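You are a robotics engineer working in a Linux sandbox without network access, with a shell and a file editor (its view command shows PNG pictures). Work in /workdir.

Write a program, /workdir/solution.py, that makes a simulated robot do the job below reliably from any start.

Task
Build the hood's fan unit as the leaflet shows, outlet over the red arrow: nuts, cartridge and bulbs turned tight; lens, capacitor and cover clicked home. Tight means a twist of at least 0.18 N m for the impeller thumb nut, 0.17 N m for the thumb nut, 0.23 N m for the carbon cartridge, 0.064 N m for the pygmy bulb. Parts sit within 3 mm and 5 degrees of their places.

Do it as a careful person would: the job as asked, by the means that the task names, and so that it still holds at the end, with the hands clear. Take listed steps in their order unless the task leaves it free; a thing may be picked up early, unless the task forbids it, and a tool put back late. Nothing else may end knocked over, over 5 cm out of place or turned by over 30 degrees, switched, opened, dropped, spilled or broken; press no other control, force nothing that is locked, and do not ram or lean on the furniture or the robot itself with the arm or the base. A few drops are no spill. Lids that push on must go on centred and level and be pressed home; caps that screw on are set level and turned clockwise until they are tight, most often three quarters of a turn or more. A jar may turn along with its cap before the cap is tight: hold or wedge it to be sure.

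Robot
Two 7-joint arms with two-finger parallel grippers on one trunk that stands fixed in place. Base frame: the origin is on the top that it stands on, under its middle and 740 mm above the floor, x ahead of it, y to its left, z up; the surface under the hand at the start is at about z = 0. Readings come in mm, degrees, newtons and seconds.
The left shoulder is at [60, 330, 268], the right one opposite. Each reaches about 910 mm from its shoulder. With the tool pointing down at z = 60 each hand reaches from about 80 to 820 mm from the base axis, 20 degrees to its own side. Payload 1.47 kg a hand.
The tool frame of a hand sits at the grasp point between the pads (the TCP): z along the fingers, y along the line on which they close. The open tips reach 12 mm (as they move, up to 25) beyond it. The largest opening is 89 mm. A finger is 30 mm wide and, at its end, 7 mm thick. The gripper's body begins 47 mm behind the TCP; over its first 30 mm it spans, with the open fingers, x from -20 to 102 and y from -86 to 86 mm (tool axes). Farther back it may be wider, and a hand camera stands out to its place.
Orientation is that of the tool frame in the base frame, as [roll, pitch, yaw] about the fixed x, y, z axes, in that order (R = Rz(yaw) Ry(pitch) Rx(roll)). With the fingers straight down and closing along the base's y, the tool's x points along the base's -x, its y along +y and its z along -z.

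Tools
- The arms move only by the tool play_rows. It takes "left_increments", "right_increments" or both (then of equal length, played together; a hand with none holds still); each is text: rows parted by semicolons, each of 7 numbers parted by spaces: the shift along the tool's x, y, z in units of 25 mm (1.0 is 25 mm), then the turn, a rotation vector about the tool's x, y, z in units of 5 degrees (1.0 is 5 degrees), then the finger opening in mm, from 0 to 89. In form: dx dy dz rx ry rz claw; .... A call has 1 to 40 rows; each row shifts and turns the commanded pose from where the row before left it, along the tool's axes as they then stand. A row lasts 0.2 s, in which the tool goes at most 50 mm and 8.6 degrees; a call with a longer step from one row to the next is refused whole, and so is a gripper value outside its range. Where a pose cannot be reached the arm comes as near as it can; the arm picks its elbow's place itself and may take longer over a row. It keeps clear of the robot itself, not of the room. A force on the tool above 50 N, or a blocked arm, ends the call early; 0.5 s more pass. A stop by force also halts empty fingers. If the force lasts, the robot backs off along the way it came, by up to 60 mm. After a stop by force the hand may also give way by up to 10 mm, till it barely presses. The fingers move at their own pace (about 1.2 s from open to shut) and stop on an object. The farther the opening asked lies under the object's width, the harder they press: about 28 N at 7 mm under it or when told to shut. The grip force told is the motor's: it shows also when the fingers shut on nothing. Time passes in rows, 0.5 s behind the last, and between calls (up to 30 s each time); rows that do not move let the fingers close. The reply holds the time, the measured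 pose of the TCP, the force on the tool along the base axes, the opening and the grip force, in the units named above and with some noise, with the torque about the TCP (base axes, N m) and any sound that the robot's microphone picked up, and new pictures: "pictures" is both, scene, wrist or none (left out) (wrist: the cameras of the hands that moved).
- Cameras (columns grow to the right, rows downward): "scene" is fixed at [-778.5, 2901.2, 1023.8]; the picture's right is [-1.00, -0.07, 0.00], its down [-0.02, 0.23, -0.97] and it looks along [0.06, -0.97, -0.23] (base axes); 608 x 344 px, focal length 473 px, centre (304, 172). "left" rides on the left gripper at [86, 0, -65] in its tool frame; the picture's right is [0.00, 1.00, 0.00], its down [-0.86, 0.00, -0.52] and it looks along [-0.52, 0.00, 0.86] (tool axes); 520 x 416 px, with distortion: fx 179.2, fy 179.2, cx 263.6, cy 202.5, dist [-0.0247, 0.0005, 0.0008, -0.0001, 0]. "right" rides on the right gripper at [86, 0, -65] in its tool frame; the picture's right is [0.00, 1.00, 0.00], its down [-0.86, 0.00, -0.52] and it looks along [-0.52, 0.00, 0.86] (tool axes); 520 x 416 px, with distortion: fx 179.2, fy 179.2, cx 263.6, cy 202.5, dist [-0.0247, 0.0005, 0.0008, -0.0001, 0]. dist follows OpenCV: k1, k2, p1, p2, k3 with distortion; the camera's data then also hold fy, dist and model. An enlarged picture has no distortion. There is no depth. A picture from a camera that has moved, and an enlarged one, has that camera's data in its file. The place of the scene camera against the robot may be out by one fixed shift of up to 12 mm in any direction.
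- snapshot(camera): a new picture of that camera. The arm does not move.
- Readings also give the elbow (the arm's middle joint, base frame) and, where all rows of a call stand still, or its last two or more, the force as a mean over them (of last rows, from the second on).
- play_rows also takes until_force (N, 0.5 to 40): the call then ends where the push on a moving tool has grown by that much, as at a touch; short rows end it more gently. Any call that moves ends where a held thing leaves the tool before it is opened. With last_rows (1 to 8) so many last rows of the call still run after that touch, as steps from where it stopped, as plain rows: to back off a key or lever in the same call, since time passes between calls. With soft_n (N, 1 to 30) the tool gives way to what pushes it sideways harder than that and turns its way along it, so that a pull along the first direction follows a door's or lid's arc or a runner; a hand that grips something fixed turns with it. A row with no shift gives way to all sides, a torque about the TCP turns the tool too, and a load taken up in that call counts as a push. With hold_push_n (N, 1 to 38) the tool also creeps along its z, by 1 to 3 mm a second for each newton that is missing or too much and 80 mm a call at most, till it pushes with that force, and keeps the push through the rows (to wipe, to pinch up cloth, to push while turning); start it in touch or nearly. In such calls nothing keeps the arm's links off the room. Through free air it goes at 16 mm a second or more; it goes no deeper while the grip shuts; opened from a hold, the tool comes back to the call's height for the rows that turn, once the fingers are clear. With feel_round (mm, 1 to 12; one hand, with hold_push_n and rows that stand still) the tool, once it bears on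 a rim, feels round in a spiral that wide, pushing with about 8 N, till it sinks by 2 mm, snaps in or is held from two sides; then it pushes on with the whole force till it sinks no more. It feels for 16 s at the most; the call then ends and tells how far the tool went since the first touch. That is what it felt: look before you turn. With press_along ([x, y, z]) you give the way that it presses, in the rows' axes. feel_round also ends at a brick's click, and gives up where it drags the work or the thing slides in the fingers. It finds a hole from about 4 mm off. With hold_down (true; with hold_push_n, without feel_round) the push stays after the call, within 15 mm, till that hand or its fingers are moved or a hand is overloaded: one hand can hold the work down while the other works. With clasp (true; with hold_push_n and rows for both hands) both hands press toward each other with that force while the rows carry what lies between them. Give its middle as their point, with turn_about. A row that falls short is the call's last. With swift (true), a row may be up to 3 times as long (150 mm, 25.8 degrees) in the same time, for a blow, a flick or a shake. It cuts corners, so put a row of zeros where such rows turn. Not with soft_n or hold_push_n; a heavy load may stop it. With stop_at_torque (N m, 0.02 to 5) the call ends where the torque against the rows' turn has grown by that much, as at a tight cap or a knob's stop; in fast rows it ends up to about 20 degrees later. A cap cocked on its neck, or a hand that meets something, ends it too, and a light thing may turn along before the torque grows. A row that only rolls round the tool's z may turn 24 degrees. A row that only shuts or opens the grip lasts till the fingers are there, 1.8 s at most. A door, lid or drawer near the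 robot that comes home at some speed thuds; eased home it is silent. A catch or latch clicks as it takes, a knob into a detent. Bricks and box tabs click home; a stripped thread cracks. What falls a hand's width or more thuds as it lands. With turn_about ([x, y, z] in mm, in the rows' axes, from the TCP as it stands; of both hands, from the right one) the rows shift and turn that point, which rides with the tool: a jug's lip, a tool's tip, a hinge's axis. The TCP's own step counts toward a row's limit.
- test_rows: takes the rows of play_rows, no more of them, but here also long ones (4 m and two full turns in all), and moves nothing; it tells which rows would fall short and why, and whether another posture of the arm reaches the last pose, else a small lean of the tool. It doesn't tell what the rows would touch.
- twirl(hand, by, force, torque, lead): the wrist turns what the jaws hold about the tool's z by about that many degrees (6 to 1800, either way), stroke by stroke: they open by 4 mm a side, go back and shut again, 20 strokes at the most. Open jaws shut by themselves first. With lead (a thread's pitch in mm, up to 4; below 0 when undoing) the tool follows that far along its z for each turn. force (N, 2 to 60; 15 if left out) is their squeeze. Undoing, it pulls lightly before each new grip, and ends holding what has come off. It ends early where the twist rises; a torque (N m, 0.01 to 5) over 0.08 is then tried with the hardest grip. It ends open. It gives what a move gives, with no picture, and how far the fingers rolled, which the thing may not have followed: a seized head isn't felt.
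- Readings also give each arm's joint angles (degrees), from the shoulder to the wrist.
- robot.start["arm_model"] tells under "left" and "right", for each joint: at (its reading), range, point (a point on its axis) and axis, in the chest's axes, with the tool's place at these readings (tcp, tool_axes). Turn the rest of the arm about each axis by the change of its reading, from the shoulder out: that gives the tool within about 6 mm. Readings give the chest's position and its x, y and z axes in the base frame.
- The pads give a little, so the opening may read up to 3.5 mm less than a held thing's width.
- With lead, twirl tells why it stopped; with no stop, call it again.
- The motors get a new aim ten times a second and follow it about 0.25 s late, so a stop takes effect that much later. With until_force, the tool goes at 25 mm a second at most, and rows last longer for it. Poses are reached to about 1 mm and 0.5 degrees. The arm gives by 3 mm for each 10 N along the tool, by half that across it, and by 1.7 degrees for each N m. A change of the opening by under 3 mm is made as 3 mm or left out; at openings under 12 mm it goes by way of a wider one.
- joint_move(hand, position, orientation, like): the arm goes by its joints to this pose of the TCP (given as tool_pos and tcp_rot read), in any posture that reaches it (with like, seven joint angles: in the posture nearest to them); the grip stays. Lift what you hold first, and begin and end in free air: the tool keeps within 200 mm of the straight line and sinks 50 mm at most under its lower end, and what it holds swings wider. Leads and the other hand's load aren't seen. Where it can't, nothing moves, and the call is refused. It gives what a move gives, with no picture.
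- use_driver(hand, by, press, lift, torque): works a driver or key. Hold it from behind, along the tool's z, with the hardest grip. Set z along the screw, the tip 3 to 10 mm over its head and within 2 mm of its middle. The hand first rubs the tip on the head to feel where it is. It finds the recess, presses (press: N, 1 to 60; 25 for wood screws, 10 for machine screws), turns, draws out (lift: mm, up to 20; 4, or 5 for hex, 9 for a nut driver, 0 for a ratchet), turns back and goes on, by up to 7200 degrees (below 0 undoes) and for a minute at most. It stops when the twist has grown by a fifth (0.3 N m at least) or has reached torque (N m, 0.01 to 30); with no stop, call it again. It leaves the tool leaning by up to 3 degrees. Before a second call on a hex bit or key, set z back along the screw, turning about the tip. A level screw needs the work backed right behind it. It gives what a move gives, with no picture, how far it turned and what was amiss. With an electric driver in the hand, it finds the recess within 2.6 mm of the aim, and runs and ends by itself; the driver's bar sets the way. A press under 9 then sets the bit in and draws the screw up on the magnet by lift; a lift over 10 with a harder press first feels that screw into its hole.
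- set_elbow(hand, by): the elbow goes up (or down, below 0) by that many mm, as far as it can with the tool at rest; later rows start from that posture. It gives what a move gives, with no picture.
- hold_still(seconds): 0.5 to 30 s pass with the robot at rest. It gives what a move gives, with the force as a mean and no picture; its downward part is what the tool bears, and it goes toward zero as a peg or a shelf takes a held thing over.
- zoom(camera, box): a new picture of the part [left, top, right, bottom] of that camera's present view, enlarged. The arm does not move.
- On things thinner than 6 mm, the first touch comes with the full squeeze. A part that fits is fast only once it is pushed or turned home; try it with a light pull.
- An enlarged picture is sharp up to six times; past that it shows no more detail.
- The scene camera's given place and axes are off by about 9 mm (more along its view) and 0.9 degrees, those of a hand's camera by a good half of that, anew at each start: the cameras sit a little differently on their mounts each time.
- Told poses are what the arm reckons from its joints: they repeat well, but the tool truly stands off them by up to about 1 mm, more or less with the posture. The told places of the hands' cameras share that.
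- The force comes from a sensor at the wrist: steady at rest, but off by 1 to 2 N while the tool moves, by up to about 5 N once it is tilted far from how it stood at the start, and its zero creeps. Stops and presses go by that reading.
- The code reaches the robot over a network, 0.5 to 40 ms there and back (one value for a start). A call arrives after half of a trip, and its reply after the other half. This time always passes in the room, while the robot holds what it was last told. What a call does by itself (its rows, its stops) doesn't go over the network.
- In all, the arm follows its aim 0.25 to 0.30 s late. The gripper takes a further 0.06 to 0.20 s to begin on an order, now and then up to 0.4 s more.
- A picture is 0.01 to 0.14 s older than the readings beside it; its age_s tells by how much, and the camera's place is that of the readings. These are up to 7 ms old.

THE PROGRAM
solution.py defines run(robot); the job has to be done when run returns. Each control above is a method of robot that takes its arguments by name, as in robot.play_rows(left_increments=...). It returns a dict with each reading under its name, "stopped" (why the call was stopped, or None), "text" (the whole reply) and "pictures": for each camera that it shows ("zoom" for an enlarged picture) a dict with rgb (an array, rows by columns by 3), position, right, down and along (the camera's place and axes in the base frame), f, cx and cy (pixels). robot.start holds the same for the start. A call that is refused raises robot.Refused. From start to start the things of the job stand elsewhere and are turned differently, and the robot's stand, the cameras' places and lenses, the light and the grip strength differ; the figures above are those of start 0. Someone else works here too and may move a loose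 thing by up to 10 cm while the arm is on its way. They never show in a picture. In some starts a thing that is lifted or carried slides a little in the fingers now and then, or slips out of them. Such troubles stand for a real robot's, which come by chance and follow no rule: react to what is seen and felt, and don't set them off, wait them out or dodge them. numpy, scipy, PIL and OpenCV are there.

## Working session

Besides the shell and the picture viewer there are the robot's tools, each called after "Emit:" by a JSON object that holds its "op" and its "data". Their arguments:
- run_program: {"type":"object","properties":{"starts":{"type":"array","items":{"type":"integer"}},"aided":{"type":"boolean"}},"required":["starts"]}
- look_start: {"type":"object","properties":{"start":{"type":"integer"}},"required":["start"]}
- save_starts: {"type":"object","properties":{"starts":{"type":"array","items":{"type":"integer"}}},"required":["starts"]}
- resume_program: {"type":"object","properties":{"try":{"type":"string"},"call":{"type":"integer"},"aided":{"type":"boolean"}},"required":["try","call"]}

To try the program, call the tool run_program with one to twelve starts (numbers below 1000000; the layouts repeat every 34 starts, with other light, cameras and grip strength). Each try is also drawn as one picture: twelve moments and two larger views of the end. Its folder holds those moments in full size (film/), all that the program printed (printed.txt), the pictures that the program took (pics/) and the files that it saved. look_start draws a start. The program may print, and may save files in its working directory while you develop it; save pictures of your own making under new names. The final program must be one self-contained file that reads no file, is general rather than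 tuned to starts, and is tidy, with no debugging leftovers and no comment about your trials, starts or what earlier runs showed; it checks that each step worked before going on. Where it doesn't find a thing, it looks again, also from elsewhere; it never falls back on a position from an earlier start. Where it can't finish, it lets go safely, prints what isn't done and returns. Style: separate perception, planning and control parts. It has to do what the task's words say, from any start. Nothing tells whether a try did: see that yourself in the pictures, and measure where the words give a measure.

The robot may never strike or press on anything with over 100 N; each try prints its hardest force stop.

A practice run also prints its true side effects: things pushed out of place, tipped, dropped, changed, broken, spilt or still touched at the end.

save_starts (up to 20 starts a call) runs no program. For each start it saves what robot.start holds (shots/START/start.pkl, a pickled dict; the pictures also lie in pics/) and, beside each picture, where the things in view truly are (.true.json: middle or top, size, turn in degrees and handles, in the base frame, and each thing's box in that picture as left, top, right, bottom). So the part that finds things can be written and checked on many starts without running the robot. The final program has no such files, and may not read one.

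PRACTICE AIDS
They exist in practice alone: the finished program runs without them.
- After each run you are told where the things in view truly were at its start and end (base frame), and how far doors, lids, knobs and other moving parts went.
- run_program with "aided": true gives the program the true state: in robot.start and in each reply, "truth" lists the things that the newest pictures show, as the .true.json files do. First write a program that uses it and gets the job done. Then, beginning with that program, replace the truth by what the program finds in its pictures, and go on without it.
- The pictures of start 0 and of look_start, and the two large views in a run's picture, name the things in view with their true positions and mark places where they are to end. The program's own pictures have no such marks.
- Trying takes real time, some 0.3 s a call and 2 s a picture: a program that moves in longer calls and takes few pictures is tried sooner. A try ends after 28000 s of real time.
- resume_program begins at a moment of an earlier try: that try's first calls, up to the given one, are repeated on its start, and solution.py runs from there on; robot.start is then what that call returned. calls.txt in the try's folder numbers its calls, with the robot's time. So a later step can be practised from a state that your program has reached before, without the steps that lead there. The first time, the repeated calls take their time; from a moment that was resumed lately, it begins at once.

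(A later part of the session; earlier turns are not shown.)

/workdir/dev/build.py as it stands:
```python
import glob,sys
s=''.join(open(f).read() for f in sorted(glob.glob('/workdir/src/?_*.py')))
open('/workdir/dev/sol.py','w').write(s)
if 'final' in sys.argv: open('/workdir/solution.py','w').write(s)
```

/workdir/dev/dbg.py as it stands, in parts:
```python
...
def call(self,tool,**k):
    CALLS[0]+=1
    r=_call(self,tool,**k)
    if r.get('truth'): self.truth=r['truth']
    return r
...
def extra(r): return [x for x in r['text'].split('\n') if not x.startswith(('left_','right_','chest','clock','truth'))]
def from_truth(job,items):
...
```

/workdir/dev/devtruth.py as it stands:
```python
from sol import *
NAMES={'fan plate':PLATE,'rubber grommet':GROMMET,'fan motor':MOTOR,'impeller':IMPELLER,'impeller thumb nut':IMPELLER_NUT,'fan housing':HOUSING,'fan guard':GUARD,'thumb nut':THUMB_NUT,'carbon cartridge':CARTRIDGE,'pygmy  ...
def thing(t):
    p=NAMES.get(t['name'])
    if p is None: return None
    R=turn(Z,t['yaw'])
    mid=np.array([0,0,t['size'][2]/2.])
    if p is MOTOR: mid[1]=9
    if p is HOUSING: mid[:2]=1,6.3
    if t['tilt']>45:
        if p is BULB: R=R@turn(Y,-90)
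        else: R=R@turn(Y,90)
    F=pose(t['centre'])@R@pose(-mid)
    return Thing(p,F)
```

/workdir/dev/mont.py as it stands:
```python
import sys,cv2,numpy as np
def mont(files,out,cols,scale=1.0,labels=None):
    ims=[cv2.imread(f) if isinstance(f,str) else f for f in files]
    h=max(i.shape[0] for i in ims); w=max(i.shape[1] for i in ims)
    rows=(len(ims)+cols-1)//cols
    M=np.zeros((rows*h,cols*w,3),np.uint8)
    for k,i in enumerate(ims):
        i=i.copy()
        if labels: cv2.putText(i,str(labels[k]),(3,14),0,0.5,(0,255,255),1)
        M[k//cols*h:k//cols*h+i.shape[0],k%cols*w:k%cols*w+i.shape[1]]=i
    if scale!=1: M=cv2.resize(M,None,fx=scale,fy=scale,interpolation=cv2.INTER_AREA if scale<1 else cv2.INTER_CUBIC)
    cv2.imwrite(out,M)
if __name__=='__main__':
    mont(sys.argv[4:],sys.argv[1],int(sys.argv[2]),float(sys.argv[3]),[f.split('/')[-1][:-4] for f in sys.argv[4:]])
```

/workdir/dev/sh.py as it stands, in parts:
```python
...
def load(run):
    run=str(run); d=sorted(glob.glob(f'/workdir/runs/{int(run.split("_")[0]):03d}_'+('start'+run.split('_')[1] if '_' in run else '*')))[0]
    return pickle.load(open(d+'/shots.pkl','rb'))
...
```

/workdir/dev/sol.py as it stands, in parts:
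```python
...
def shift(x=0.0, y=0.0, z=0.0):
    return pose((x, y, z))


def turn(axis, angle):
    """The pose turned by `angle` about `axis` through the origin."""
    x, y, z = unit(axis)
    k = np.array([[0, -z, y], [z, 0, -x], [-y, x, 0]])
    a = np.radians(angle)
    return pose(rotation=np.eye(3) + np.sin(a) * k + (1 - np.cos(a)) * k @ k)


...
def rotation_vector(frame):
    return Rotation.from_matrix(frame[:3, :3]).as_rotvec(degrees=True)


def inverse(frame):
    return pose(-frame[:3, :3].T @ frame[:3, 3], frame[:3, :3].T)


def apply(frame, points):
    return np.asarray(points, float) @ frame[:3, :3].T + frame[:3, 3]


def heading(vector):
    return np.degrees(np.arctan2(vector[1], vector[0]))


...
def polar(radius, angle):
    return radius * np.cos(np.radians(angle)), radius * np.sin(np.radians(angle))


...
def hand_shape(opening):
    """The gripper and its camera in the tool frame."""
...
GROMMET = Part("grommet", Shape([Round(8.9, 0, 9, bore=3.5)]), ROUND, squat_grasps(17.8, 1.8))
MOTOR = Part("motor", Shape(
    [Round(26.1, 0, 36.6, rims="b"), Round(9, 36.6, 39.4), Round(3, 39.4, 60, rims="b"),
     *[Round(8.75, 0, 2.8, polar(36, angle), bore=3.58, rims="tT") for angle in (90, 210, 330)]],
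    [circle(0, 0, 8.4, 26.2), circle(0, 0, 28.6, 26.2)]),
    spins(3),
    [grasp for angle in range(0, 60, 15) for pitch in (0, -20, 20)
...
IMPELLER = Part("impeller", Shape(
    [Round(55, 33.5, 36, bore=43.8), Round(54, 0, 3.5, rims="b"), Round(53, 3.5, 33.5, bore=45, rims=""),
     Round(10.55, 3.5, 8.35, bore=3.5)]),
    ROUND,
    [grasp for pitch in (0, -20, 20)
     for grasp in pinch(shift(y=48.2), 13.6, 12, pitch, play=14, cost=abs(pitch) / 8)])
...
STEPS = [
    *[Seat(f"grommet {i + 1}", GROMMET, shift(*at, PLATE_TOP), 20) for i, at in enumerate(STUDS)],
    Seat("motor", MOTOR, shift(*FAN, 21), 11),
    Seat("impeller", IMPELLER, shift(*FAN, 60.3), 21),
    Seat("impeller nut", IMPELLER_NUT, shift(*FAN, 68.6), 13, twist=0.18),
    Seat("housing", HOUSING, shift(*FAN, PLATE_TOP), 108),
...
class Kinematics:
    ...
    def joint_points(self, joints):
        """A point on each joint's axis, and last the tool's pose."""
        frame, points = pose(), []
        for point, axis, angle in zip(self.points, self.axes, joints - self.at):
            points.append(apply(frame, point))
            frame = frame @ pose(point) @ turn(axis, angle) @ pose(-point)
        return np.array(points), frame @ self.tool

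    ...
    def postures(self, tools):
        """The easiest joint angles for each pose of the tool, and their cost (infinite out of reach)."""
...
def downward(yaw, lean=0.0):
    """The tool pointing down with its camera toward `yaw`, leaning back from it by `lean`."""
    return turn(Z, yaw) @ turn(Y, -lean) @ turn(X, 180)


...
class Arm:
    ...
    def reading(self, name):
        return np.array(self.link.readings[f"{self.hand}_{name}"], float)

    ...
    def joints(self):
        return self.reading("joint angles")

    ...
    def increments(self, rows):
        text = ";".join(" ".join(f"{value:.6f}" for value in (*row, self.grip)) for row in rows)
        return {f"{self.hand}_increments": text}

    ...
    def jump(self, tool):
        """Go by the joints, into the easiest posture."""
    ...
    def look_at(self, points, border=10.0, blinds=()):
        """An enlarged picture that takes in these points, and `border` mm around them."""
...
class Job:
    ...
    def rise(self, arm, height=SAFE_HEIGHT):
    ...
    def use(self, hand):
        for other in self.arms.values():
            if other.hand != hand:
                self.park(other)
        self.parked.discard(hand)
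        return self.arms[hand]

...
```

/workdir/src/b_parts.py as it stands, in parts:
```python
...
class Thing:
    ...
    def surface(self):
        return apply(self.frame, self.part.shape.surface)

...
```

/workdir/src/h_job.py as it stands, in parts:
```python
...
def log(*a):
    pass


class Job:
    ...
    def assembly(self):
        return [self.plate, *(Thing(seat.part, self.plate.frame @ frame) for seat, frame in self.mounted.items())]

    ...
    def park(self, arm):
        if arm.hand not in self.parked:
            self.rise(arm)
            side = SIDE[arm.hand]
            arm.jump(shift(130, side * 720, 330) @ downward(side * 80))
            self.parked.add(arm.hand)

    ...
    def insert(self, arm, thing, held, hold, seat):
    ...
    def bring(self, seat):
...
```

```bash
cd /workdir; cut -c1-200 runs/009_start16/printed.txt | sed 's/stopped in row.*as the tool got/STOP/' | head -90; ls runs/009_start16 | head -80 | tr '\n' ' '; tail -5 runs/009_start16/calls.txt | cut -c1-300
```

```text
[26] 16 things
[38] mount left [-6.22  0.4  -0.89] [-0.08 -0.01  0.2 ] plate [343.33 -10.15  -0.  ] -90.15 0.96
[52] mount right [-4.08  1.96 -6.38] [-0.37 -0.52  0.04] plate [344.67  -9.91  -0.13] -89.91 0.97
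[52] == grommet 1 right 0 0.5 0.0 True t 66.9
[56] relook grommet [0.43 0.67 0.  ] [ 0.  0. -0.] 1.0 85
[58] down None [-0.03 -0.07 -0.2 ]
[59] gripped 14.8 17.4 [ 0.2 -0.1  0.3]
[60] relook grommet [ 0.15  0.43 -0.  ] [-0.  0.  0.] 0.67 46
[61] lifted 14.8 [0.1 0.1 0.2] [-0.01  0.02  0.  ]
[62] carry at 170.92
[63] posture [ 43.7  19.3   2.6 120.1  -1.2  40.5  46.9] [ 49.05  19.35  -2.87 120.08   1.52  40.43  45.  ]
[64] in hand [-0.14  0.05  0.77] [-0.09  0.08 -0.  ] 0.61 46
[65] plate [-0.24 -0.12  0.14] [-0. -0. -0.] 0.94 985
[66] aligned [ 0.23  0.11 23.67] [-0.14  0.01  0.02] [0.4 0.1 0. ]
[67] pushed 4 STOP [ 0.23  0.21 18.87] [-0.
[68] pushed 8 STOP [ 0.03  0.21 18.77] [-0.
[69] in hand [-0.26  0.08 -0.11] [-0.07  0.66 -0.01] 0.61 44
[69] part above seat [-0.08 -0.01 18.87]
[72] relook grommet [-0.28  0.27  0.  ] [0. 0. 0.] 0.08 84
[72] == grommet 2 right 0 0.5 0.0 True t 94.3
[76] relook grommet [0.87 0.75 0.  ] [-0. -0.  0.] 0.99 85
[78] down None [ 0.03 -0.15  0.5 ]
[79] gripped 15.2 18.8 [0.1 0.2 0.4]
[80] relook grommet [ 0.19 -0.22 -0.  ] [0. 0. 0.] 0.62 45
[81] lifted 15.2 [-0.1  0.3  0.3] [-0.05 -0.01  0.  ]
[82] carry at 111.63
[83] posture [ 63.2  17.9 -10.  122.4   4.5  40.3  20.3] [ 56.3   17.64  -2.97 122.43   1.42  40.1   22.5 ]
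[84] in hand [-0.3  -0.05  0.04] [0.12 0.54 0.  ] 0.73 44
[85] plate [0.04 0.08 0.06] [-0.   -0.   -0.01] 0.99 1252
[86] aligned [ 0.01 -0.04 23.97] [0.04 0.06 0.12] [0.  0.4 0.4]
[87] pushed 4 STOP [ 0.21 -0.24  0.37] [-0
[88] in hand [-0.09  0.09 -0.24] [-0.13  1.04 -0.  ] 0.9 21
[88] part above seat [-0.47  0.38  0.61]
[91] relook grommet [-0.02 -0.13 -0.  ] [-0.  0.  0.] 0.97 67
[91] == grommet 3 left 1 0.0 0.0 True t 119.4
[96] relook grommet [-1.04 -0.21  0.  ] [0. 0. 0.] 0.99 84
[99] down None [-0.86  0.01 -0.6 ]
[100] gripped 14.8 16.5 [0.1 0.4 0.1]
[101] relook grommet [-0.58  0.57  0.  ] [-0.  0.  0.] 0.59 46
[102] lifted 14.4 [-0.5  0.5 -0.2] [-0.08 -0.08  0.  ]
[103] carry at 91.05
[104] posture [ 69.4  10.  -21.3 134.5   5.7  36.2  13.7] [ 52.39   9.34  -4.32 134.55   0.88  36.05  17.5 ]
[105] in hand [-0.02 -0.05  0.39] [ 0.11 -0.45  0.  ] 0.69 42
[106] plate [-1.65 -0.64  0.15] [-0.   -0.   -0.25] 0.93 1488
[107] aligned [ 0.58  0.62 24.1 ] [-0.08  0.14  0.07] [-0.4  0.7 -0.2]
[108] pushed 4 STOP [ 0.48  0.32 19.8 ] [0. 
[109] pushed 8 STOP [ 0.58  0.32 19.7 ] [-0.
[110] in hand [-0.02 -0.03 -0.16] [-0.01 -1.14  0.  ] 0.74 42
[110] part above seat [-0.25  0.51 19.88]
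[113] relook grommet [-0.47  0.07  0.  ] [-0. -0.  0.] 0.18 84
[113] == motor right 1 0.0 0.0 True t 150.2
[118] relook motor [0.26 0.39 0.  ] [-0.   -0.    0.44] 0.77 362
[120] down None [ 0.01  0.22 -0.67]
[121] gripped 52.3 26.1 [-0.2  1.2  0.5]
[122] relook motor [ 0.44 -0.14 -0.  ] [-0.   -0.   -1.48] 0.86 317
[123] lifted 52.3 [ 0.1  0.4 -4.2] [-0.05  0.03  0.01]
[124] carry at 99.87
[125] posture [ 65.5  14.9 -16.2 125.5   6.2  40.3  13.9] [ 52.78  14.33  -3.23 125.65   1.15  39.99  17.5 ]
[126] in hand [ 0.02 -0.08 -0.28] [ 0.01 -0.3   0.18] 0.84 316
[127] plate [ 1.52  0.49 -0.08] [0.   0.   0.18] 0.96 1578
[128] aligned [-0.33 -0.06 15.18] [-0.06 -0.19  0.07] [ 0.   0.4 -4.1]
[129] pushed 4 STOP [-0.23  0.54  0.18] [ 0
[130] in hand [0.24 0.33 0.18] [ 0.09  0.11 -0.06] 0.88 302
[130] part above seat [0.46 0.29 0.01]
[133] relook motor [ 0.02 -0.36  0.  ] [-0.   -0.    0.14] 0.81 328
[133] == impeller left 0 1.0 0.0 True t 179.5
[138] relook impeller [-0.38 -0.5   0.  ] [-0.  0.  0.] 0.93 314
[140] down None [ 0.49 -0.33  0.44]
[141] gripped 13.3 22.7 [-0.5  0.4 -0.4]
[142] relook impeller [ 0.03 -1.88  0.  ] [-0.  0.  0.] 0.76 294
[143] lifted 13.3 [-0.2  0.4 -0.8] [-0.04 -0.05 -0.02]
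[144] carry at 191.23
[145] posture [  5.8  10.8  40.2 123.8  -9.2  48.   81.7] [ 45.17   8.5   -0.21 123.61  -0.04  47.83  75.  ]
[146] in hand [-0.48  0.93 -0.51] [-0.06 -0.16 -0.91] 0.73 289
[147] plate [-1.19 -0.52  0.07] [-0.   -0.   -0.22] 0.97 1175
[148] aligned [-0.54  0.37 25.01] [-0.07  0.1   0.21] [-0.3  0.5 -0.7]
[149] pushed 4 STOP [-0.04 -0.33 -0.09] [0.
[150] in hand [0.08 0.32 0.14] [0.12 0.08 0.07] 0.75 269
[150] part above seat [ 0.27  0.46 -0.06]
[153] relook impeller [-0.17  0.41 -0.  ] [-0. -0. -0.] 0.85 290
[153] == impeller nut right 1 0.2 2.6 True t 210.5
Traceback (most recent call last):
  File "solution.py", line 24, in run
    arm,th,hold,tool=job.bring(seat)
                     ~~~~~~~~~^^^^^^
  File "/workdir/dev/sol.py", line 1215, in bring
calls.txt f001_c38_plate.jpg f002_c38_plate.jpg f003_c38_plate.jpg f004_c38_plate.jpg f005_c52_plate.jpg f006_c52_plate.jpg f007_c52_plate.jpg f008_c52_plate.jpg f009_c56_grommet.jpg f010_c60_grommet.jpg f011_c64_grommet.jpg f012_c65_plate.jpg f013_c65_plate.jpg f014_c69_grommet.jpg f015_c72_grommet.jpg f016_c76_grommet.jpg f017_c80_grommet.jpg f018_c84_grommet.jpg f019_c85_plate.jpg f020_c85_plate.jpg f021_c88_grommet.jpg f022_c91_grommet.jpg f023_c96_grommet.jpg f024_c101_grommet.jpg f025_c105_grommet.jpg f026_c106_plate.jpg f027_c106_plate.jpg f028_c110_grommet.jpg f029_c113_grommet.jpg f030_c118_motor.jpg f031_c122_motor.jpg f032_c126_motor.jpg f033_c127_plate.jpg f034_c127_plate.jpg f035_c130_motor.jpg f036_c133_motor.jpg f037_c138_impeller.jpg f038_c142_impeller.jpg f039_c146_impeller.jpg f040_c147_plate.jpg f041_c147_plate.jpg f042_c150_impeller.jpg f043_c153_impeller.jpg film film.png mount.pkl pics printed.txt solution.py survey.pkl 151 209.1 s play_rows
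152 210.5 s play_rows
153 210.5 s zoom
154 213.9 s play_rows
155 216.2 s joint_move
```

View /workdir/runs/009_start16/film.png

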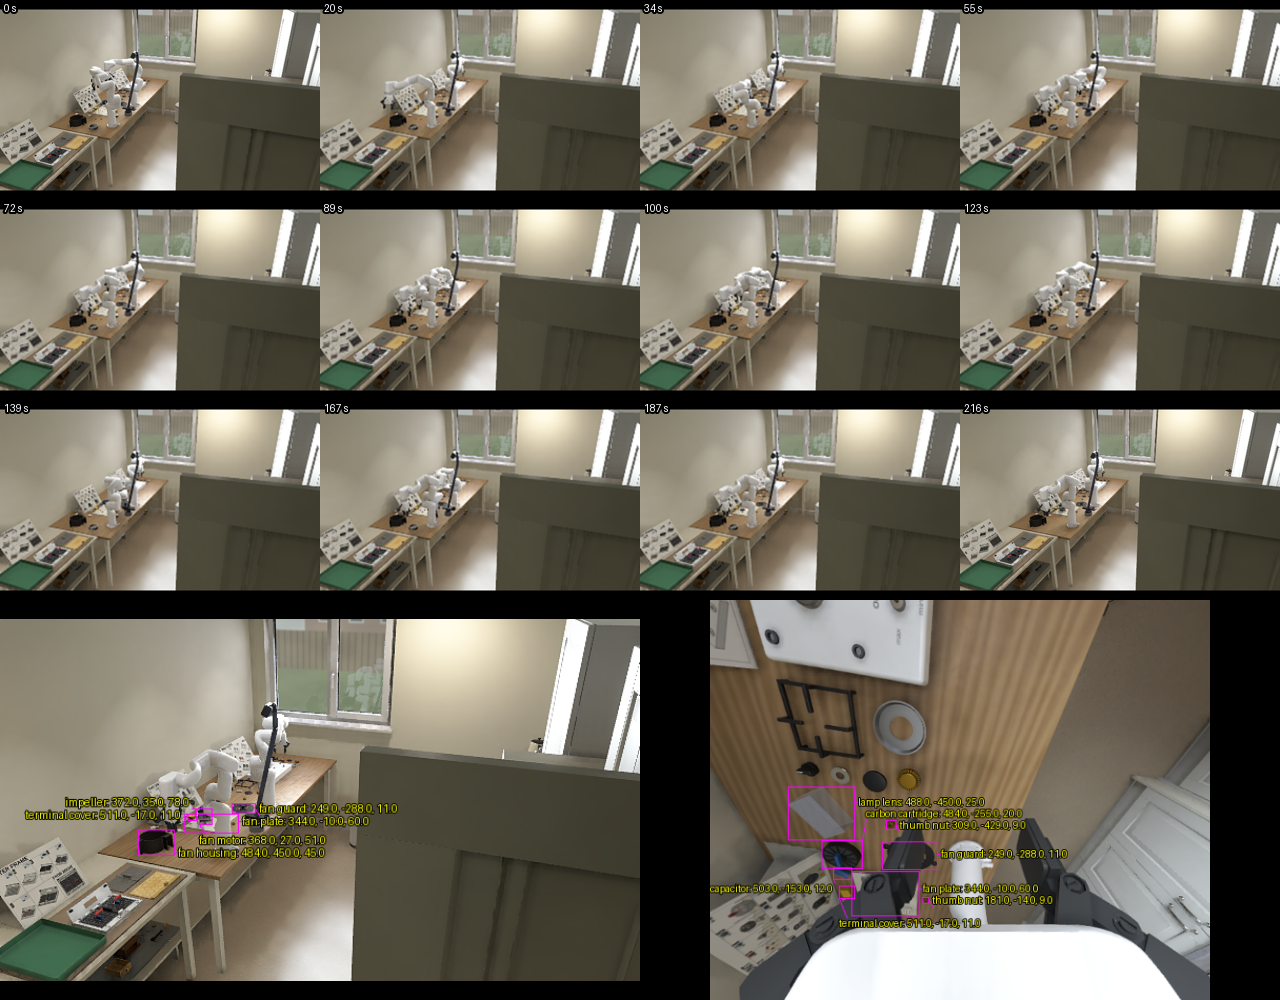

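```bash
cd /workdir; python dev/mont.py v/a.png 6 0.62 runs/009_start16/f009* runs/009_start16/f01[0-5]* runs/009_start16/f02[1589]* runs/009_start16/f03[0-2]* runs/009_start16/f03[4-9]* runs/009_start16/f04*
```

```text
(no output)
```

View /workdir/v/a.png

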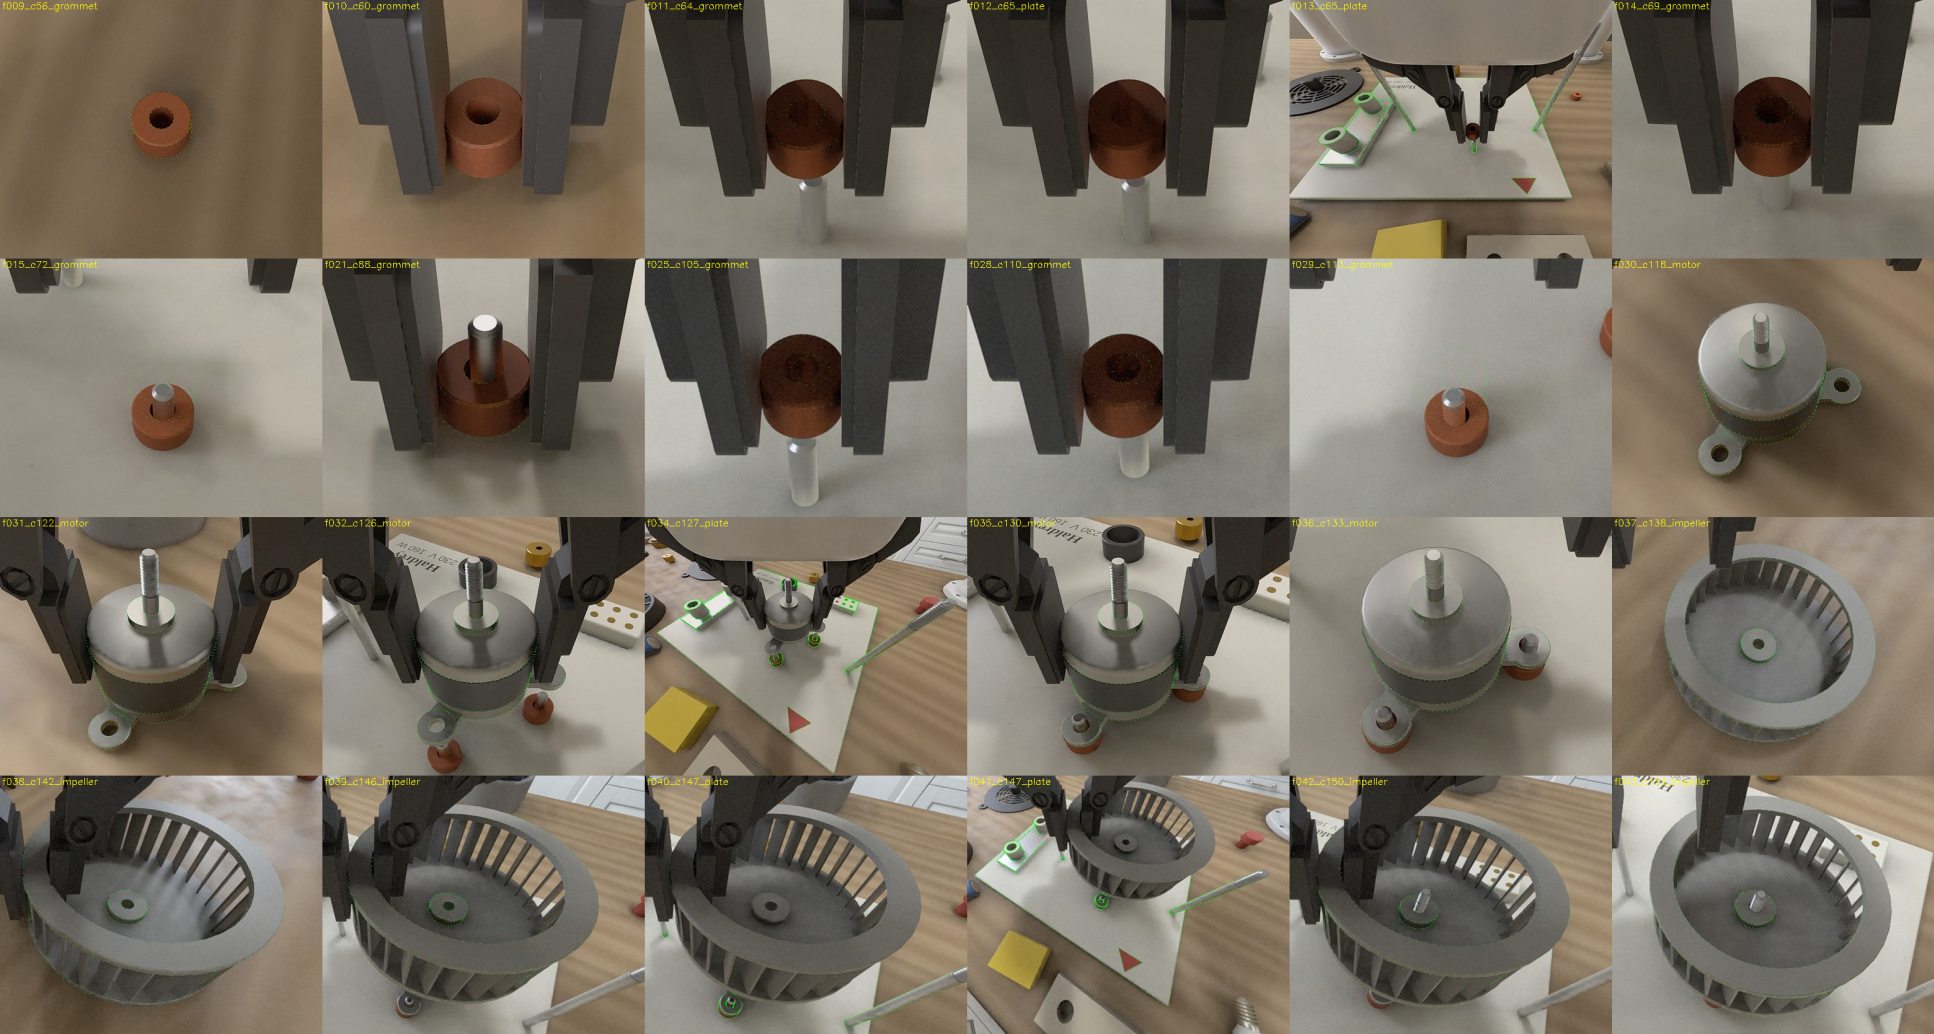

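```bash
cd /workdir; python - <<'E'
s=open('src/h_job.py').read()
s=s.replace('shift(130, side * 720, 330) @ downward(side * 80)','shift(150, side * 850, 330) @ downward(side * 80)')
open('src/h_job.py','w').write(s)
E
cat >> dev/dbg.py <<'E'
def _ids():
    d={'P'+k:v for k,v in vars(sol).items() if isinstance(v,sol.Part)}
    d.update({'S'+s.name:s for s in sol.STEPS})
    for k,p in list(d.items()):
        if isinstance(p,sol.Part): d.update({k+'g%d'%i:g for i,g in enumerate(p.grasps)})
    return d
def save(job,*more):
    ids={id(v):k for k,v in _ids().items()}; ids[id(job.link.robot)]='robot'
    class P(pickle.Pickler):
        def persistent_id(self,o): return ids.get(id(o))
    r=job.link.readings; job.link.readings={k:v for k,v in r.items() if k!='pictures'}
    P(open('state_%d.pkl'%CALLS[0],'wb')).dump((job,*more)); job.link.readings=r
def restore(robot,run,call):
    import glob
    ids=_ids(); ids['robot']=robot
    class U(pickle.Unpickler):
        def persistent_load(self,k): return ids[k]
    CALLS[0]=call
    return U(open(glob.glob('/workdir/runs/%03d_*/state_%d.pkl'%(run,call))[0],'rb')).load()
def show(arm,tag,r=None):
    log(tag,'t',arm.link.readings['clock'],arm.tool[:3,3],'yaw',heading(arm.tool[:2,0]),'F',arm.reading('ft_force'),'T',arm.link.readings[arm.hand+'_ft_torque'],'w',arm.width,arm.reading('grasp_force'),'j7',arm.joints[6],*(extra(r) if r else []))
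def snap(arm,points,border,name):
    p=arm.look_at(points,border); cv2.imwrite('s_c%d_%s.jpg'%(CALLS[0],name),(255*(p.rgb[::-1,::-1,::-1]/255.)**0.7).astype(np.uint8)); return p
E
python dev/build.py; cat > solution.py <<'E'
import sys; sys.path.insert(0,'/workdir/dev')
from dbg import *
def run(robot):
    shots,T,start=pickle.load(open('/workdir/runs/009_start16/survey.pkl','rb'))
    now=robot.start; print([k for k in now])
    class R:
        Refused=robot.Refused
    R.start=start
    job=Job(R); job.link.robot=robot; job.link.readings=now; CALLS[0]=152
    from_truth(job,T); job.plate.frame=shift(344.3,-10,0)@turn(Z,-90)
    M=pickle.load(open('/workdir/runs/009_start16/mount.pkl','rb'))
    for h,a in job.arms.items(): a.mount=M[h]; a.aim=a.tool
    job.arms['left'].grip=27
    job.loose=[t for t in job.loose if t.part not in(GROMMET,MOTOR,IMPELLER)]
    for s in STEPS[:5]: job.mounted[s]=s.frame
    seat=STEPS[5]
    arm,th,hold,tool=job.bring(seat); save(job,arm,th,hold,tool)
    imp=job.assembly()[-1].surface()
    show(arm,'set'); snap(arm,imp,0,'a')
    for i in range(3):
        r=job.link.call('twirl',hand=arm.hand,by=360,force=15,torque=0.25,lead=1.0); show(arm,'twirl',r); snap(arm,imp,0,'b')
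E
```

```text
(no output)
```

Emit:
{"op": "resume_program", "data": {"try": "009_start16", "call": 152, "aided": true}}

```text
start 16: the program crashed; ended at 217 s after 3 calls; force stops 0; side effects: none; picture: runs/010_start16/film.png
truly, at the start (base frame, mm): fan plate middle [344.0, -10.0, 60.0], turned -90.0 degrees; rubber grommet middle [336.0, 261.0, 5.0], turned -156.0 degrees; rubber grommet middle [274.0, 233.0, 5.0], turned -170.0 degrees; fan motor middle [119.0, 104.0, 30.0], turned 158.0 degrees; impeller middle [235.0, 472.0, 18.0], turned -174.0 degrees; fan housing middle [484.0, 450.0, 45.0], turned 74.0 degrees; fan guard middle [249.0, -288.0, 11.0], turned -20.0 degrees; impeller thumb nut middle [172.0, 217.0, 14.0], turned 71.0 degrees; thumb nut middle [309.0, -429.0, 9.0], turned -105.0 degrees; thumb nut middle [181.0, -14.0, 9.0], turned 68.0 degrees; carbon cartridge middle [484.0, -255.0, 20.0], turned -90.0 degrees; pygmy bulb middle [453.0, 209.0, 13.0], turned -164.0 degrees; pygmy bulb middle [645.0, 225.0, 13.0], turned -135.0 degrees; lamp lens middle [488.0, -450.0, 25.0], turned -149.0 degrees; capacitor middle [503.0, -153.0, 12.0], turned 151.0 degrees; terminal cover middle [511.0, -17.0, 11.0], turned -81.0 degrees
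truly, at the end (base frame, mm): fan plate middle [344.0, -10.0, 60.0], turned -90.0 degrees; rubber grommet middle [408.0, 35.0, 17.0], turned -65.0 degrees; rubber grommet middle [354.0, 66.0, 17.0], turned 120.0 degrees; fan motor middle [368.0, 27.0, 51.0], turned 151.0 degrees; impeller middle [372.0, 35.0, 78.0], turned 90.0 degrees; fan housing middle [484.0, 450.0, 45.0], turned 74.0 degrees; fan guard middle [249.0, -288.0, 11.0], turned -20.0 degrees; impeller thumb nut middle [172.0, 217.0, 14.0], turned 71.0 degrees; thumb nut middle [309.0, -429.0, 9.0], turned -105.0 degrees; thumb nut middle [181.0, -14.0, 9.0], turned 68.0 degrees; carbon cartridge middle [484.0, -255.0, 20.0], turned -90.0 degrees; pygmy bulb middle [453.0, 209.0, 13.0], turned -164.0 degrees; pygmy bulb middle [645.0, 225.0, 13.0], turned -135.0 degrees; lamp lens middle [488.0, -450.0, 25.0], turned -149.0 degrees; capacitor middle [503.0, -153.0, 12.0], turned 151.0 degrees; terminal cover middle [511.0, -17.0, 11.0], turned -81.0 degrees
['stopped', 'text', 'clock', 'left_tool_pos', 'left_tcp_rot', 'left_ft_force', 'left_ft_torque', 'left_width', 'left_grasp_force', 'left_joint angles', 'left_elbow', 'right_tool_pos', 'right_tcp_rot', 'right_ft_force', 'right_ft_torque', 'right_width', 'right_grasp_force', 'right_joint angles', 'right_elbow', "left joints allow a turn about the tool's z of", 'chest position', 'chest axes', 'truth', 'pictures', 'arm_model']
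[152] == impeller nut right 0 0.2 2.6 True t 210.5
Traceback (most recent call last):
  File "solution.py", line 17, in run
    arm,th,hold,tool=job.bring(seat); save(job,arm,th,hold,tool)
                     ~~~~~~~~~^^^^^^
  File "/workdir/dev/sol.py", line 1215, in bring
    held = self.pick(arm, thing, pick)
  File "/workdir/dev/sol.py", line 1139, in pick
    self.travel(arm, shift(z=LOOK_HEIGHT) @ hold.tool)
    ~~~~~~~~~~~^^^^^^^^^^^^^^^^^^^^^^^^^^^^^^^^^^^^^^^
  File "/workdir/dev/sol.py", line 1098, in travel
    arm.jump(above[np.argmax(costs < costs.min() + 3)])
    ~~~~~~~~^^^^^^^^^^^^^^^^^^^^^^^^^^^^^^^^^^^^^^^^^^^
  File "/workdir/dev/sol.py", line 990, in jump
    reply = self.link.call("joint_move", hand=self.hand, position=tool[:3, 3].tolist(),
  File "/workdir/dev/dbg.py", line 26, in call
    r=_call(self,tool,**k)
  File "/workdir/dev/sol.py", line 889, in call
    raise Trouble(f"{tool} was refused: {refusal}") from None
sol.Trouble: joint_move was refused: it found no way there; nothing moved
```

```bash
cd /workdir; cat > solution.py <<'E'
import sys,re; sys.path.insert(0,'/workdir/dev')
from dbg import *
def run(robot):
    job=Job(robot); arm=job.use('right'); job.rise(arm)
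    arm.jump(shift(450,-200,300)@downward(0)); arm.jump(shift(380,100,300)@downward(90))
    out=[]; first=0
    for az in(-90,-55,-20):
      for z in(30,120,220,300):
        for rel in(0,45,90,180,-90):
            yaw=az+rel
            path=[shift(*(np.array([60,330])+polar(r,az)),z)@downward(yaw) for r in range(260,70,-10)]
            c=arm.kinematics.postures(path)[1]
            path=[p for p,k in zip(path,c) if k<6]
            if len(path)<5: continue
            rows=[];b=arm.aim
            for p in path:
                ch=inverse(b)@p; b=p; rows.append(np.r_[ch[:3,3]/25,rotation_vector(ch)/5])
            r=job.link.call('test_rows',**arm.increments(rows))
            if first<2 and 'short by' in r['text']: print(r['text'][:900]); first+=1
            out.append((az,z,rel,path,r['text']))
    pickle.dump((out,job.arms['left'].joints,job.planner.kinematics),open('probe.pkl','wb'))
    for z in (290,200):
        try: arm.jump(shift(172,217,z)@downward(-45)); print('ok',z)
        except Trouble as e: print(z,e)
E
```

```text
(no output)
```

Emit:
{"op": "resume_program", "data": {"try": "009_start16", "call": 152}}

```text
start 16: the program crashed; ended at 211 s after 0 calls; force stops 0; side effects: none; picture: runs/011_start16/film.png
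truly, at the start (base frame, mm): fan plate middle [344.0, -10.0, 60.0], turned -90.0 degrees; rubber grommet middle [336.0, 261.0, 5.0], turned -156.0 degrees; rubber grommet middle [274.0, 233.0, 5.0], turned -170.0 degrees; fan motor middle [119.0, 104.0, 30.0], turned 158.0 degrees; impeller middle [235.0, 472.0, 18.0], turned -174.0 degrees; fan housing middle [484.0, 450.0, 45.0], turned 74.0 degrees; fan guard middle [249.0, -288.0, 11.0], turned -20.0 degrees; impeller thumb nut middle [172.0, 217.0, 14.0], turned 71.0 degrees; thumb nut middle [309.0, -429.0, 9.0], turned -105.0 degrees; thumb nut middle [181.0, -14.0, 9.0], turned 68.0 degrees; carbon cartridge middle [484.0, -255.0, 20.0], turned -90.0 degrees; pygmy bulb middle [453.0, 209.0, 13.0], turned -164.0 degrees; pygmy bulb middle [645.0, 225.0, 13.0], turned -135.0 degrees; lamp lens middle [488.0, -450.0, 25.0], turned -149.0 degrees; capacitor middle [503.0, -153.0, 12.0], turned 151.0 degrees; terminal cover middle [511.0, -17.0, 11.0], turned -81.0 degrees
truly, at the end (base frame, mm): fan plate middle [344.0, -10.0, 60.0], turned -90.0 degrees; rubber grommet middle [408.0, 35.0, 17.0], turned -65.0 degrees; fan motor middle [368.0, 27.0, 51.0], turned 151.0 degrees; impeller middle [372.0, 35.0, 78.0], turned 90.0 degrees; fan housing middle [484.0, 450.0, 45.0], turned 74.0 degrees; fan guard middle [249.0, -288.0, 11.0], turned -20.0 degrees; impeller thumb nut middle [172.0, 217.0, 14.0], turned 71.0 degrees; thumb nut middle [309.0, -429.0, 9.0], turned -105.0 degrees; thumb nut middle [181.0, -14.0, 9.0], turned 68.0 degrees; carbon cartridge middle [484.0, -255.0, 20.0], turned -90.0 degrees; pygmy bulb middle [453.0, 209.0, 13.0], turned -164.0 degrees; lamp lens middle [488.0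, -450.0, 25.0], turned -149.0 degrees; capacitor middle [503.0, -153.0, 12.0], turned 151.0 degrees; terminal cover middle [511.0, -17.0, 11.0], turned -81.0 degrees; bulb holder middle [521.0, 80.0, 10.0], turned -90.0 degrees; leaflet middle [662.0, -50.0, 133.0], turned -92.0 degrees
Traceback (most recent call last):
  File "solution.py", line 4, in run
    job=Job(robot); arm=job.use('right'); job.rise(arm)
  File "/workdir/dev/sol.py", line 1044, in __init__
    self.arms = {hand: Arm(self.link, hand) for hand in HANDS}
                       ~~~^^^^^^^^^^^^^^^^^
  File "/workdir/dev/sol.py", line 905, in __init__
    lens = start["pictures"][hand]
           ~~~~~~~~~~~~~~~~~^^^^^^
KeyError: 'left'
```

```bash
cd /workdir; cat >> dev/dbg.py <<'E'
def fresh(robot,call=0):
    if 'left' not in robot.start['pictures']: robot.start['pictures']=pickle.load(open('/workdir/shots/0/start.pkl','rb'))['pictures']
    CALLS[0]=call
    return sol.Job(robot)
E
sed -i 's/job=Job(robot); arm/job=fresh(robot); arm/' solution.py
```

```text
(no output)
```

Emit:
{"op": "resume_program", "data": {"try": "009_start16", "call": 152}}

```text
start 16: the program ran to its end; ended at 222 s after 66 calls; force stops 0; side effects: none; picture: runs/012_start16/film.png
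truly, at the start (base frame, mm): fan plate middle [344.0, -10.0, 60.0], turned -90.0 degrees; rubber grommet middle [336.0, 261.0, 5.0], turned -156.0 degrees; rubber grommet middle [274.0, 233.0, 5.0], turned -170.0 degrees; fan motor middle [119.0, 104.0, 30.0], turned 158.0 degrees; impeller middle [235.0, 472.0, 18.0], turned -174.0 degrees; fan housing middle [484.0, 450.0, 45.0], turned 74.0 degrees; fan guard middle [249.0, -288.0, 11.0], turned -20.0 degrees; impeller thumb nut middle [172.0, 217.0, 14.0], turned 71.0 degrees; thumb nut middle [309.0, -429.0, 9.0], turned -105.0 degrees; thumb nut middle [181.0, -14.0, 9.0], turned 68.0 degrees; carbon cartridge middle [484.0, -255.0, 20.0], turned -90.0 degrees; pygmy bulb middle [453.0, 209.0, 13.0], turned -164.0 degrees; pygmy bulb middle [645.0, 225.0, 13.0], turned -135.0 degrees; lamp lens middle [488.0, -450.0, 25.0], turned -149.0 degrees; capacitor middle [503.0, -153.0, 12.0], turned 151.0 degrees; terminal cover middle [511.0, -17.0, 11.0], turned -81.0 degrees
truly, at the end (base frame, mm): fan plate middle [344.0, -10.0, 60.0], turned -90.0 degrees; rubber grommet middle [408.0, 35.0, 17.0], turned -65.0 degrees; fan motor middle [368.0, 27.0, 51.0], turned 151.0 degrees; impeller middle [372.0, 35.0, 78.0], turned 90.0 degrees; fan housing middle [484.0, 450.0, 45.0], turned 74.0 degrees; fan guard middle [249.0, -288.0, 11.0], turned -20.0 degrees; impeller thumb nut middle [172.0, 217.0, 14.0], turned 71.0 degrees; thumb nut middle [309.0, -429.0, 9.0], turned -105.0 degrees; thumb nut middle [181.0, -14.0, 9.0], turned 68.0 degrees; carbon cartridge middle [484.0, -255.0, 20.0], turned -90.0 degrees; pygmy bulb middle [453.0, 209.0, 13.0], turned -164.0 degrees; pygmy bulb middle [645.0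, 225.0, 13.0], turned -135.0 degrees; lamp lens middle [488.0, -450.0, 25.0], turned -149.0 degrees; capacitor middle [503.0, -153.0, 12.0], turned 151.0 degrees; terminal cover middle [511.0, -17.0, 11.0], turned -81.0 degrees; clogged grease cassette middle [209.0, 815.0, 31.0], turned -90.0 degrees
right hand would fall short: row 16, 17, 18, 19 (row 16: the arm would meet the robot's body; short by 11.0 mm and 0.0 degrees; no clear posture reaches the last pose from here)
right hand would fall short: row 1, 2, 3, 4, 5, 6, 16, 17, 18, 19 (row 1: the arm would meet the robot's body; short by 23.0 mm and 7.0 degrees; no clear posture reaches the last pose from here)
290 joint_move was refused: it found no way there; nothing moved
200 joint_move was refused: it found no way there; nothing moved
```

```bash
cd /workdir/dev; cat > t_probe.py <<'E'
import pickle,re
from sol import *
np.set_printoptions(precision=1,suppress=True,linewidth=180)
out,ql,K=pickle.load(open('../runs/012_start16/probe.pkl','rb'))
print(ql,K['left'].joint_points(ql)[0])
for az,z,rel,path,text in out:
    m=re.search(r'short: row ([\d, ]+) \(row \d+: ([^;]*)',text)
    rows=[int(x) for x in m.group(1).split(',')] if m else []
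    r=[np.linalg.norm(p[:2,3]-[60,330]) for p in path]
    ok=[i for i in range(len(path)) if i+1 not in rows]
    i=ok[-1] if ok else None
    d=''
    if ok:
        P=apply(path[i],hand_shape(89)[0].surface); rr=np.linalg.norm(P[:,:2]-[60,330],axis=1); j=rr.argmin(); d='closest %.0f at z %.0f'%(rr[j],P[j,2])
    print(az,z,rel,'n',len(path),'last ok r',r[i] if ok else None,'min tested',r[-1],d,rows[:3],m.group(2)[-20:] if m else text[:40])
E
python t_probe.py
```

```text
[-79.    9.6  -1.2  88.5   0.3  81.7  -0.2] [[ 60.  330.  268. ]
 [ 60.  330.  268. ]
 [ 69.3 378.  556.9]
 [ 78.1 429.  548.2]
 [138.  773.8 576.7]
 [138.  773.8 576.7]
 [151.  849.1 479.9]]
-90 30 0 n 19 last ok r 120.0 min tested 80.0 closest 63 at z 152 [16, 17, 18] eet the robot's body
-90 30 45 n 19 last ok r 120.0 min tested 80.0 closest 57 at z 187 [1, 2, 3] eet the robot's body
-90 30 90 n 19 last ok r 150.0 min tested 80.0 closest 63 at z 111 [13, 14, 15] eet the robot's body
-90 30 180 n 19 last ok r 180.0 min tested 80.0 closest 69 at z 129 [10, 11, 12] eet the robot's body
-90 30 -90 n 19 last ok r 150.0 min tested 80.0 closest 63 at z 111 [13, 14, 15] eet the robot's body
-90 120 0 n 19 last ok r 130.0 min tested 80.0 closest 73 at z 242 [15, 16, 17] d meet the other arm
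-90 120 45 n 19 last ok r 120.0 min tested 80.0 closest 57 at z 277 [16, 17, 18] d meet the other arm
-90 120 90 n 19 last ok r 150.0 min tested 80.0 closest 63 at z 201 [13, 14, 15] d meet the other arm
-90 120 180 n 19 last ok r 180.0 min tested 80.0 closest 69 at z 219 [10, 11, 12] d meet the other arm
-90 120 -90 n 19 last ok r 150.0 min tested 80.0 closest 63 at z 201 [13, 14, 15] d meet the other arm
-90 220 0 n 19 last ok r 120.0 min tested 80.0 closest 63 at z 342 [16, 17, 18] d meet the other arm
-90 220 45 n 19 last ok r 130.0 min tested 80.0 closest 67 at z 377 [15, 16, 17] d meet the other arm
-90 220 90 n 19 last ok r 150.0 min tested 80.0 closest 63 at z 301 [13, 14, 15] d meet the other arm
-90 220 180 n 19 last ok r 170.0 min tested 80.0 closest 59 at z 319 [11, 12, 13] d meet the other arm
-90 220 -90 n 19 last ok r 150.0 min tested 80.0 closest 63 at z 301 [13, 14, 15] d meet the other arm
-90 300 0 n 19 last ok r 110.0 min tested 80.0 closest 53 at z 422 [17, 18, 19] d meet the other arm
-90 300 45 n 19 last ok r 130.0 min tested 80.0 closest 67 at z 457 [15, 16, 17] d meet the other arm
-90 300 90 n 19 last ok r 120.0 min tested 80.0 closest 33 at z 381 [16, 17, 18] d meet the other arm
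-90 300 180 n 19 last ok r 150.0 min tested 80.0 closest 39 at z 399 [13, 14, 15] d meet the other arm
-90 300 -90 n 19 last ok r 120.0 min tested 80.0 closest 33 at z 381 [16, 17, 18] d meet the other arm
-55 30 0 n 19 last ok r 130.0 min tested 80.0 closest 73 at z 152 [15, 16, 17] d meet the other arm
-55 30 45 n 19 last ok r 130.0 min tested 80.0 closest 67 at z 187 [15, 16, 17] d meet the other arm
-55 30 90 n 19 last ok r 160.0 min tested 80.0 closest 73 at z 111 [12, 13, 14] eet the robot's body
-55 30 180 n 19 last ok r 180.0 min tested 80.0 closest 69 at z 129 [10, 11, 12] eet the robot's body
-55 30 -90 n 19 last ok r 160.0 min tested 80.0 closest 73 at z 111 [12, 13, 14] eet the robot's body
-55 120 0 n 19 last ok r 140.0 min tested 80.0 closest 83 at z 242 [14, 15, 16] d meet the other arm
-55 120 45 n 19 last ok r 150.0 min tested 80.0 closest 87 at z 277 [13, 14, 15] d meet the other arm
-55 120 90 n 19 last ok r 150.0 min tested 80.0 closest 63 at z 201 [13, 14, 15] d meet the other arm
-55 120 180 n 19 last ok r 180.0 min tested 80.0 closest 69 at z 219 [10, 11, 12] d meet the other arm
-55 120 -90 n 19 last ok r 150.0 min tested 80.0 closest 63 at z 201 [13, 14, 15] d meet the other arm
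-55 220 0 n 19 last ok r 140.0 min tested 80.0 closest 83 at z 342 [14, 15, 16] d meet the other arm
-55 220 45 n 19 last ok r 180.0 min tested 80.0 closest 117 at z 377 [10, 11, 12] d meet the other arm
-55 220 90 n 19 last ok r 170.0 min tested 80.0 closest 83 at z 301 [11, 12, 13] d meet the other arm
-55 220 180 n 19 last ok r 190.00000000000003 min tested 80.0 closest 79 at z 319 [9, 10, 11] d meet the other arm
-55 220 -90 n 19 last ok r 170.0 min tested 80.0 closest 83 at z 291 [11, 12, 13] d meet the other arm
-55 300 0 n 19 last ok r 150.0 min tested 80.0 closest 93 at z 422 [13, 14, 15] d meet the other arm
-55 300 45 n 19 last ok r 170.0 min tested 80.0 closest 107 at z 457 [11, 12, 13] d meet the other arm
-55 300 90 n 19 last ok r 170.0 min tested 80.0 closest 83 at z 381 [11, 12, 13] d meet the other arm
-55 300 180 n 19 last ok r 199.99999999999997 min tested 80.0 closest 89 at z 399 [8, 9, 10] d meet the other arm
-55 300 -90 n 19 last ok r 170.0 min tested 80.0 closest 83 at z 371 [11, 12, 13] d meet the other arm
-20 30 0 n 19 last ok r 180.0 min tested 80.0 closest 123 at z 152 [10, 11, 12] d meet the other arm
-20 30 45 n 19 last ok r 180.0 min tested 80.0 closest 117 at z 187 [10, 11, 12] d meet the other arm
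-20 30 90 n 19 last ok r 180.0 min tested 80.0 closest 93 at z 111 [10, 11, 12] d meet the other arm
-20 30 180 n 19 last ok r 180.0 min tested 80.0 closest 69 at z 129 [10, 11, 12] d meet the other arm
-20 30 -90 n 19 last ok r 180.0 min tested 80.0 closest 93 at z 111 [10, 11, 12] d meet the other arm
-20 120 0 n 19 last ok r 190.00000000000003 min tested 80.0 closest 133 at z 204 [9, 10, 11] d meet the other arm
-20 120 45 n 19 last ok r 180.0 min tested 80.0 closest 117 at z 277 [10, 11, 12] d meet the other arm
-20 120 90 n 19 last ok r 190.00000000000003 min tested 80.0 closest 103 at z 201 [9, 10, 11] d meet the other arm
-20 120 180 n 19 last ok r 200.00000000000003 min tested 80.0 closest 89 at z 219 [8, 9, 10] d meet the other arm
-20 120 -90 n 19 last ok r 180.0 min tested 80.0 closest 93 at z 201 [10, 11, 12] d meet the other arm
-20 220 0 n 19 last ok r 200.00000000000003 min tested 80.0 closest 143 at z 342 [8, 9, 10] d meet the other arm
-20 220 45 n 19 last ok r 190.00000000000003 min tested 80.0 closest 127 at z 377 [9, 10, 11] d meet the other arm
-20 220 90 n 19 last ok r 220.00000000000003 min tested 80.0 closest 133 at z 301 [6, 7, 8] d meet the other arm
-20 220 180 n 19 last ok r 249.99999999999997 min tested 80.0 closest 139 at z 319 [3, 4, 5] d meet the other arm
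-20 220 -90 n 19 last ok r 220.00000000000003 min tested 80.0 closest 133 at z 301 [6, 7, 8] d meet the other arm
-20 300 0 n 19 last ok r 180.0 min tested 80.0 closest 123 at z 422 [10, 11, 12] d meet the other arm
-20 300 45 n 19 last ok r 190.00000000000003 min tested 80.0 closest 127 at z 457 [9, 10, 11] d meet the other arm
-20 300 90 n 19 last ok r 209.99999999999997 min tested 80.0 closest 123 at z 381 [7, 8, 9] d meet the other arm
-20 300 180 n 19 last ok r 230.00000000000003 min tested 80.0 closest 119 at z 399 [5, 6, 7] d meet the other arm
-20 300 -90 n 19 last ok r 209.99999999999997 min tested 80.0 closest 123 at z 381 [7, 8, 9] d meet the other arm
```

```bash
cd /workdir; python dev/mont.py v/a.png 3 1.0 shots/{4,5,18,8,15,11}/pics/000_scene.png
```

```text
(no output)
```

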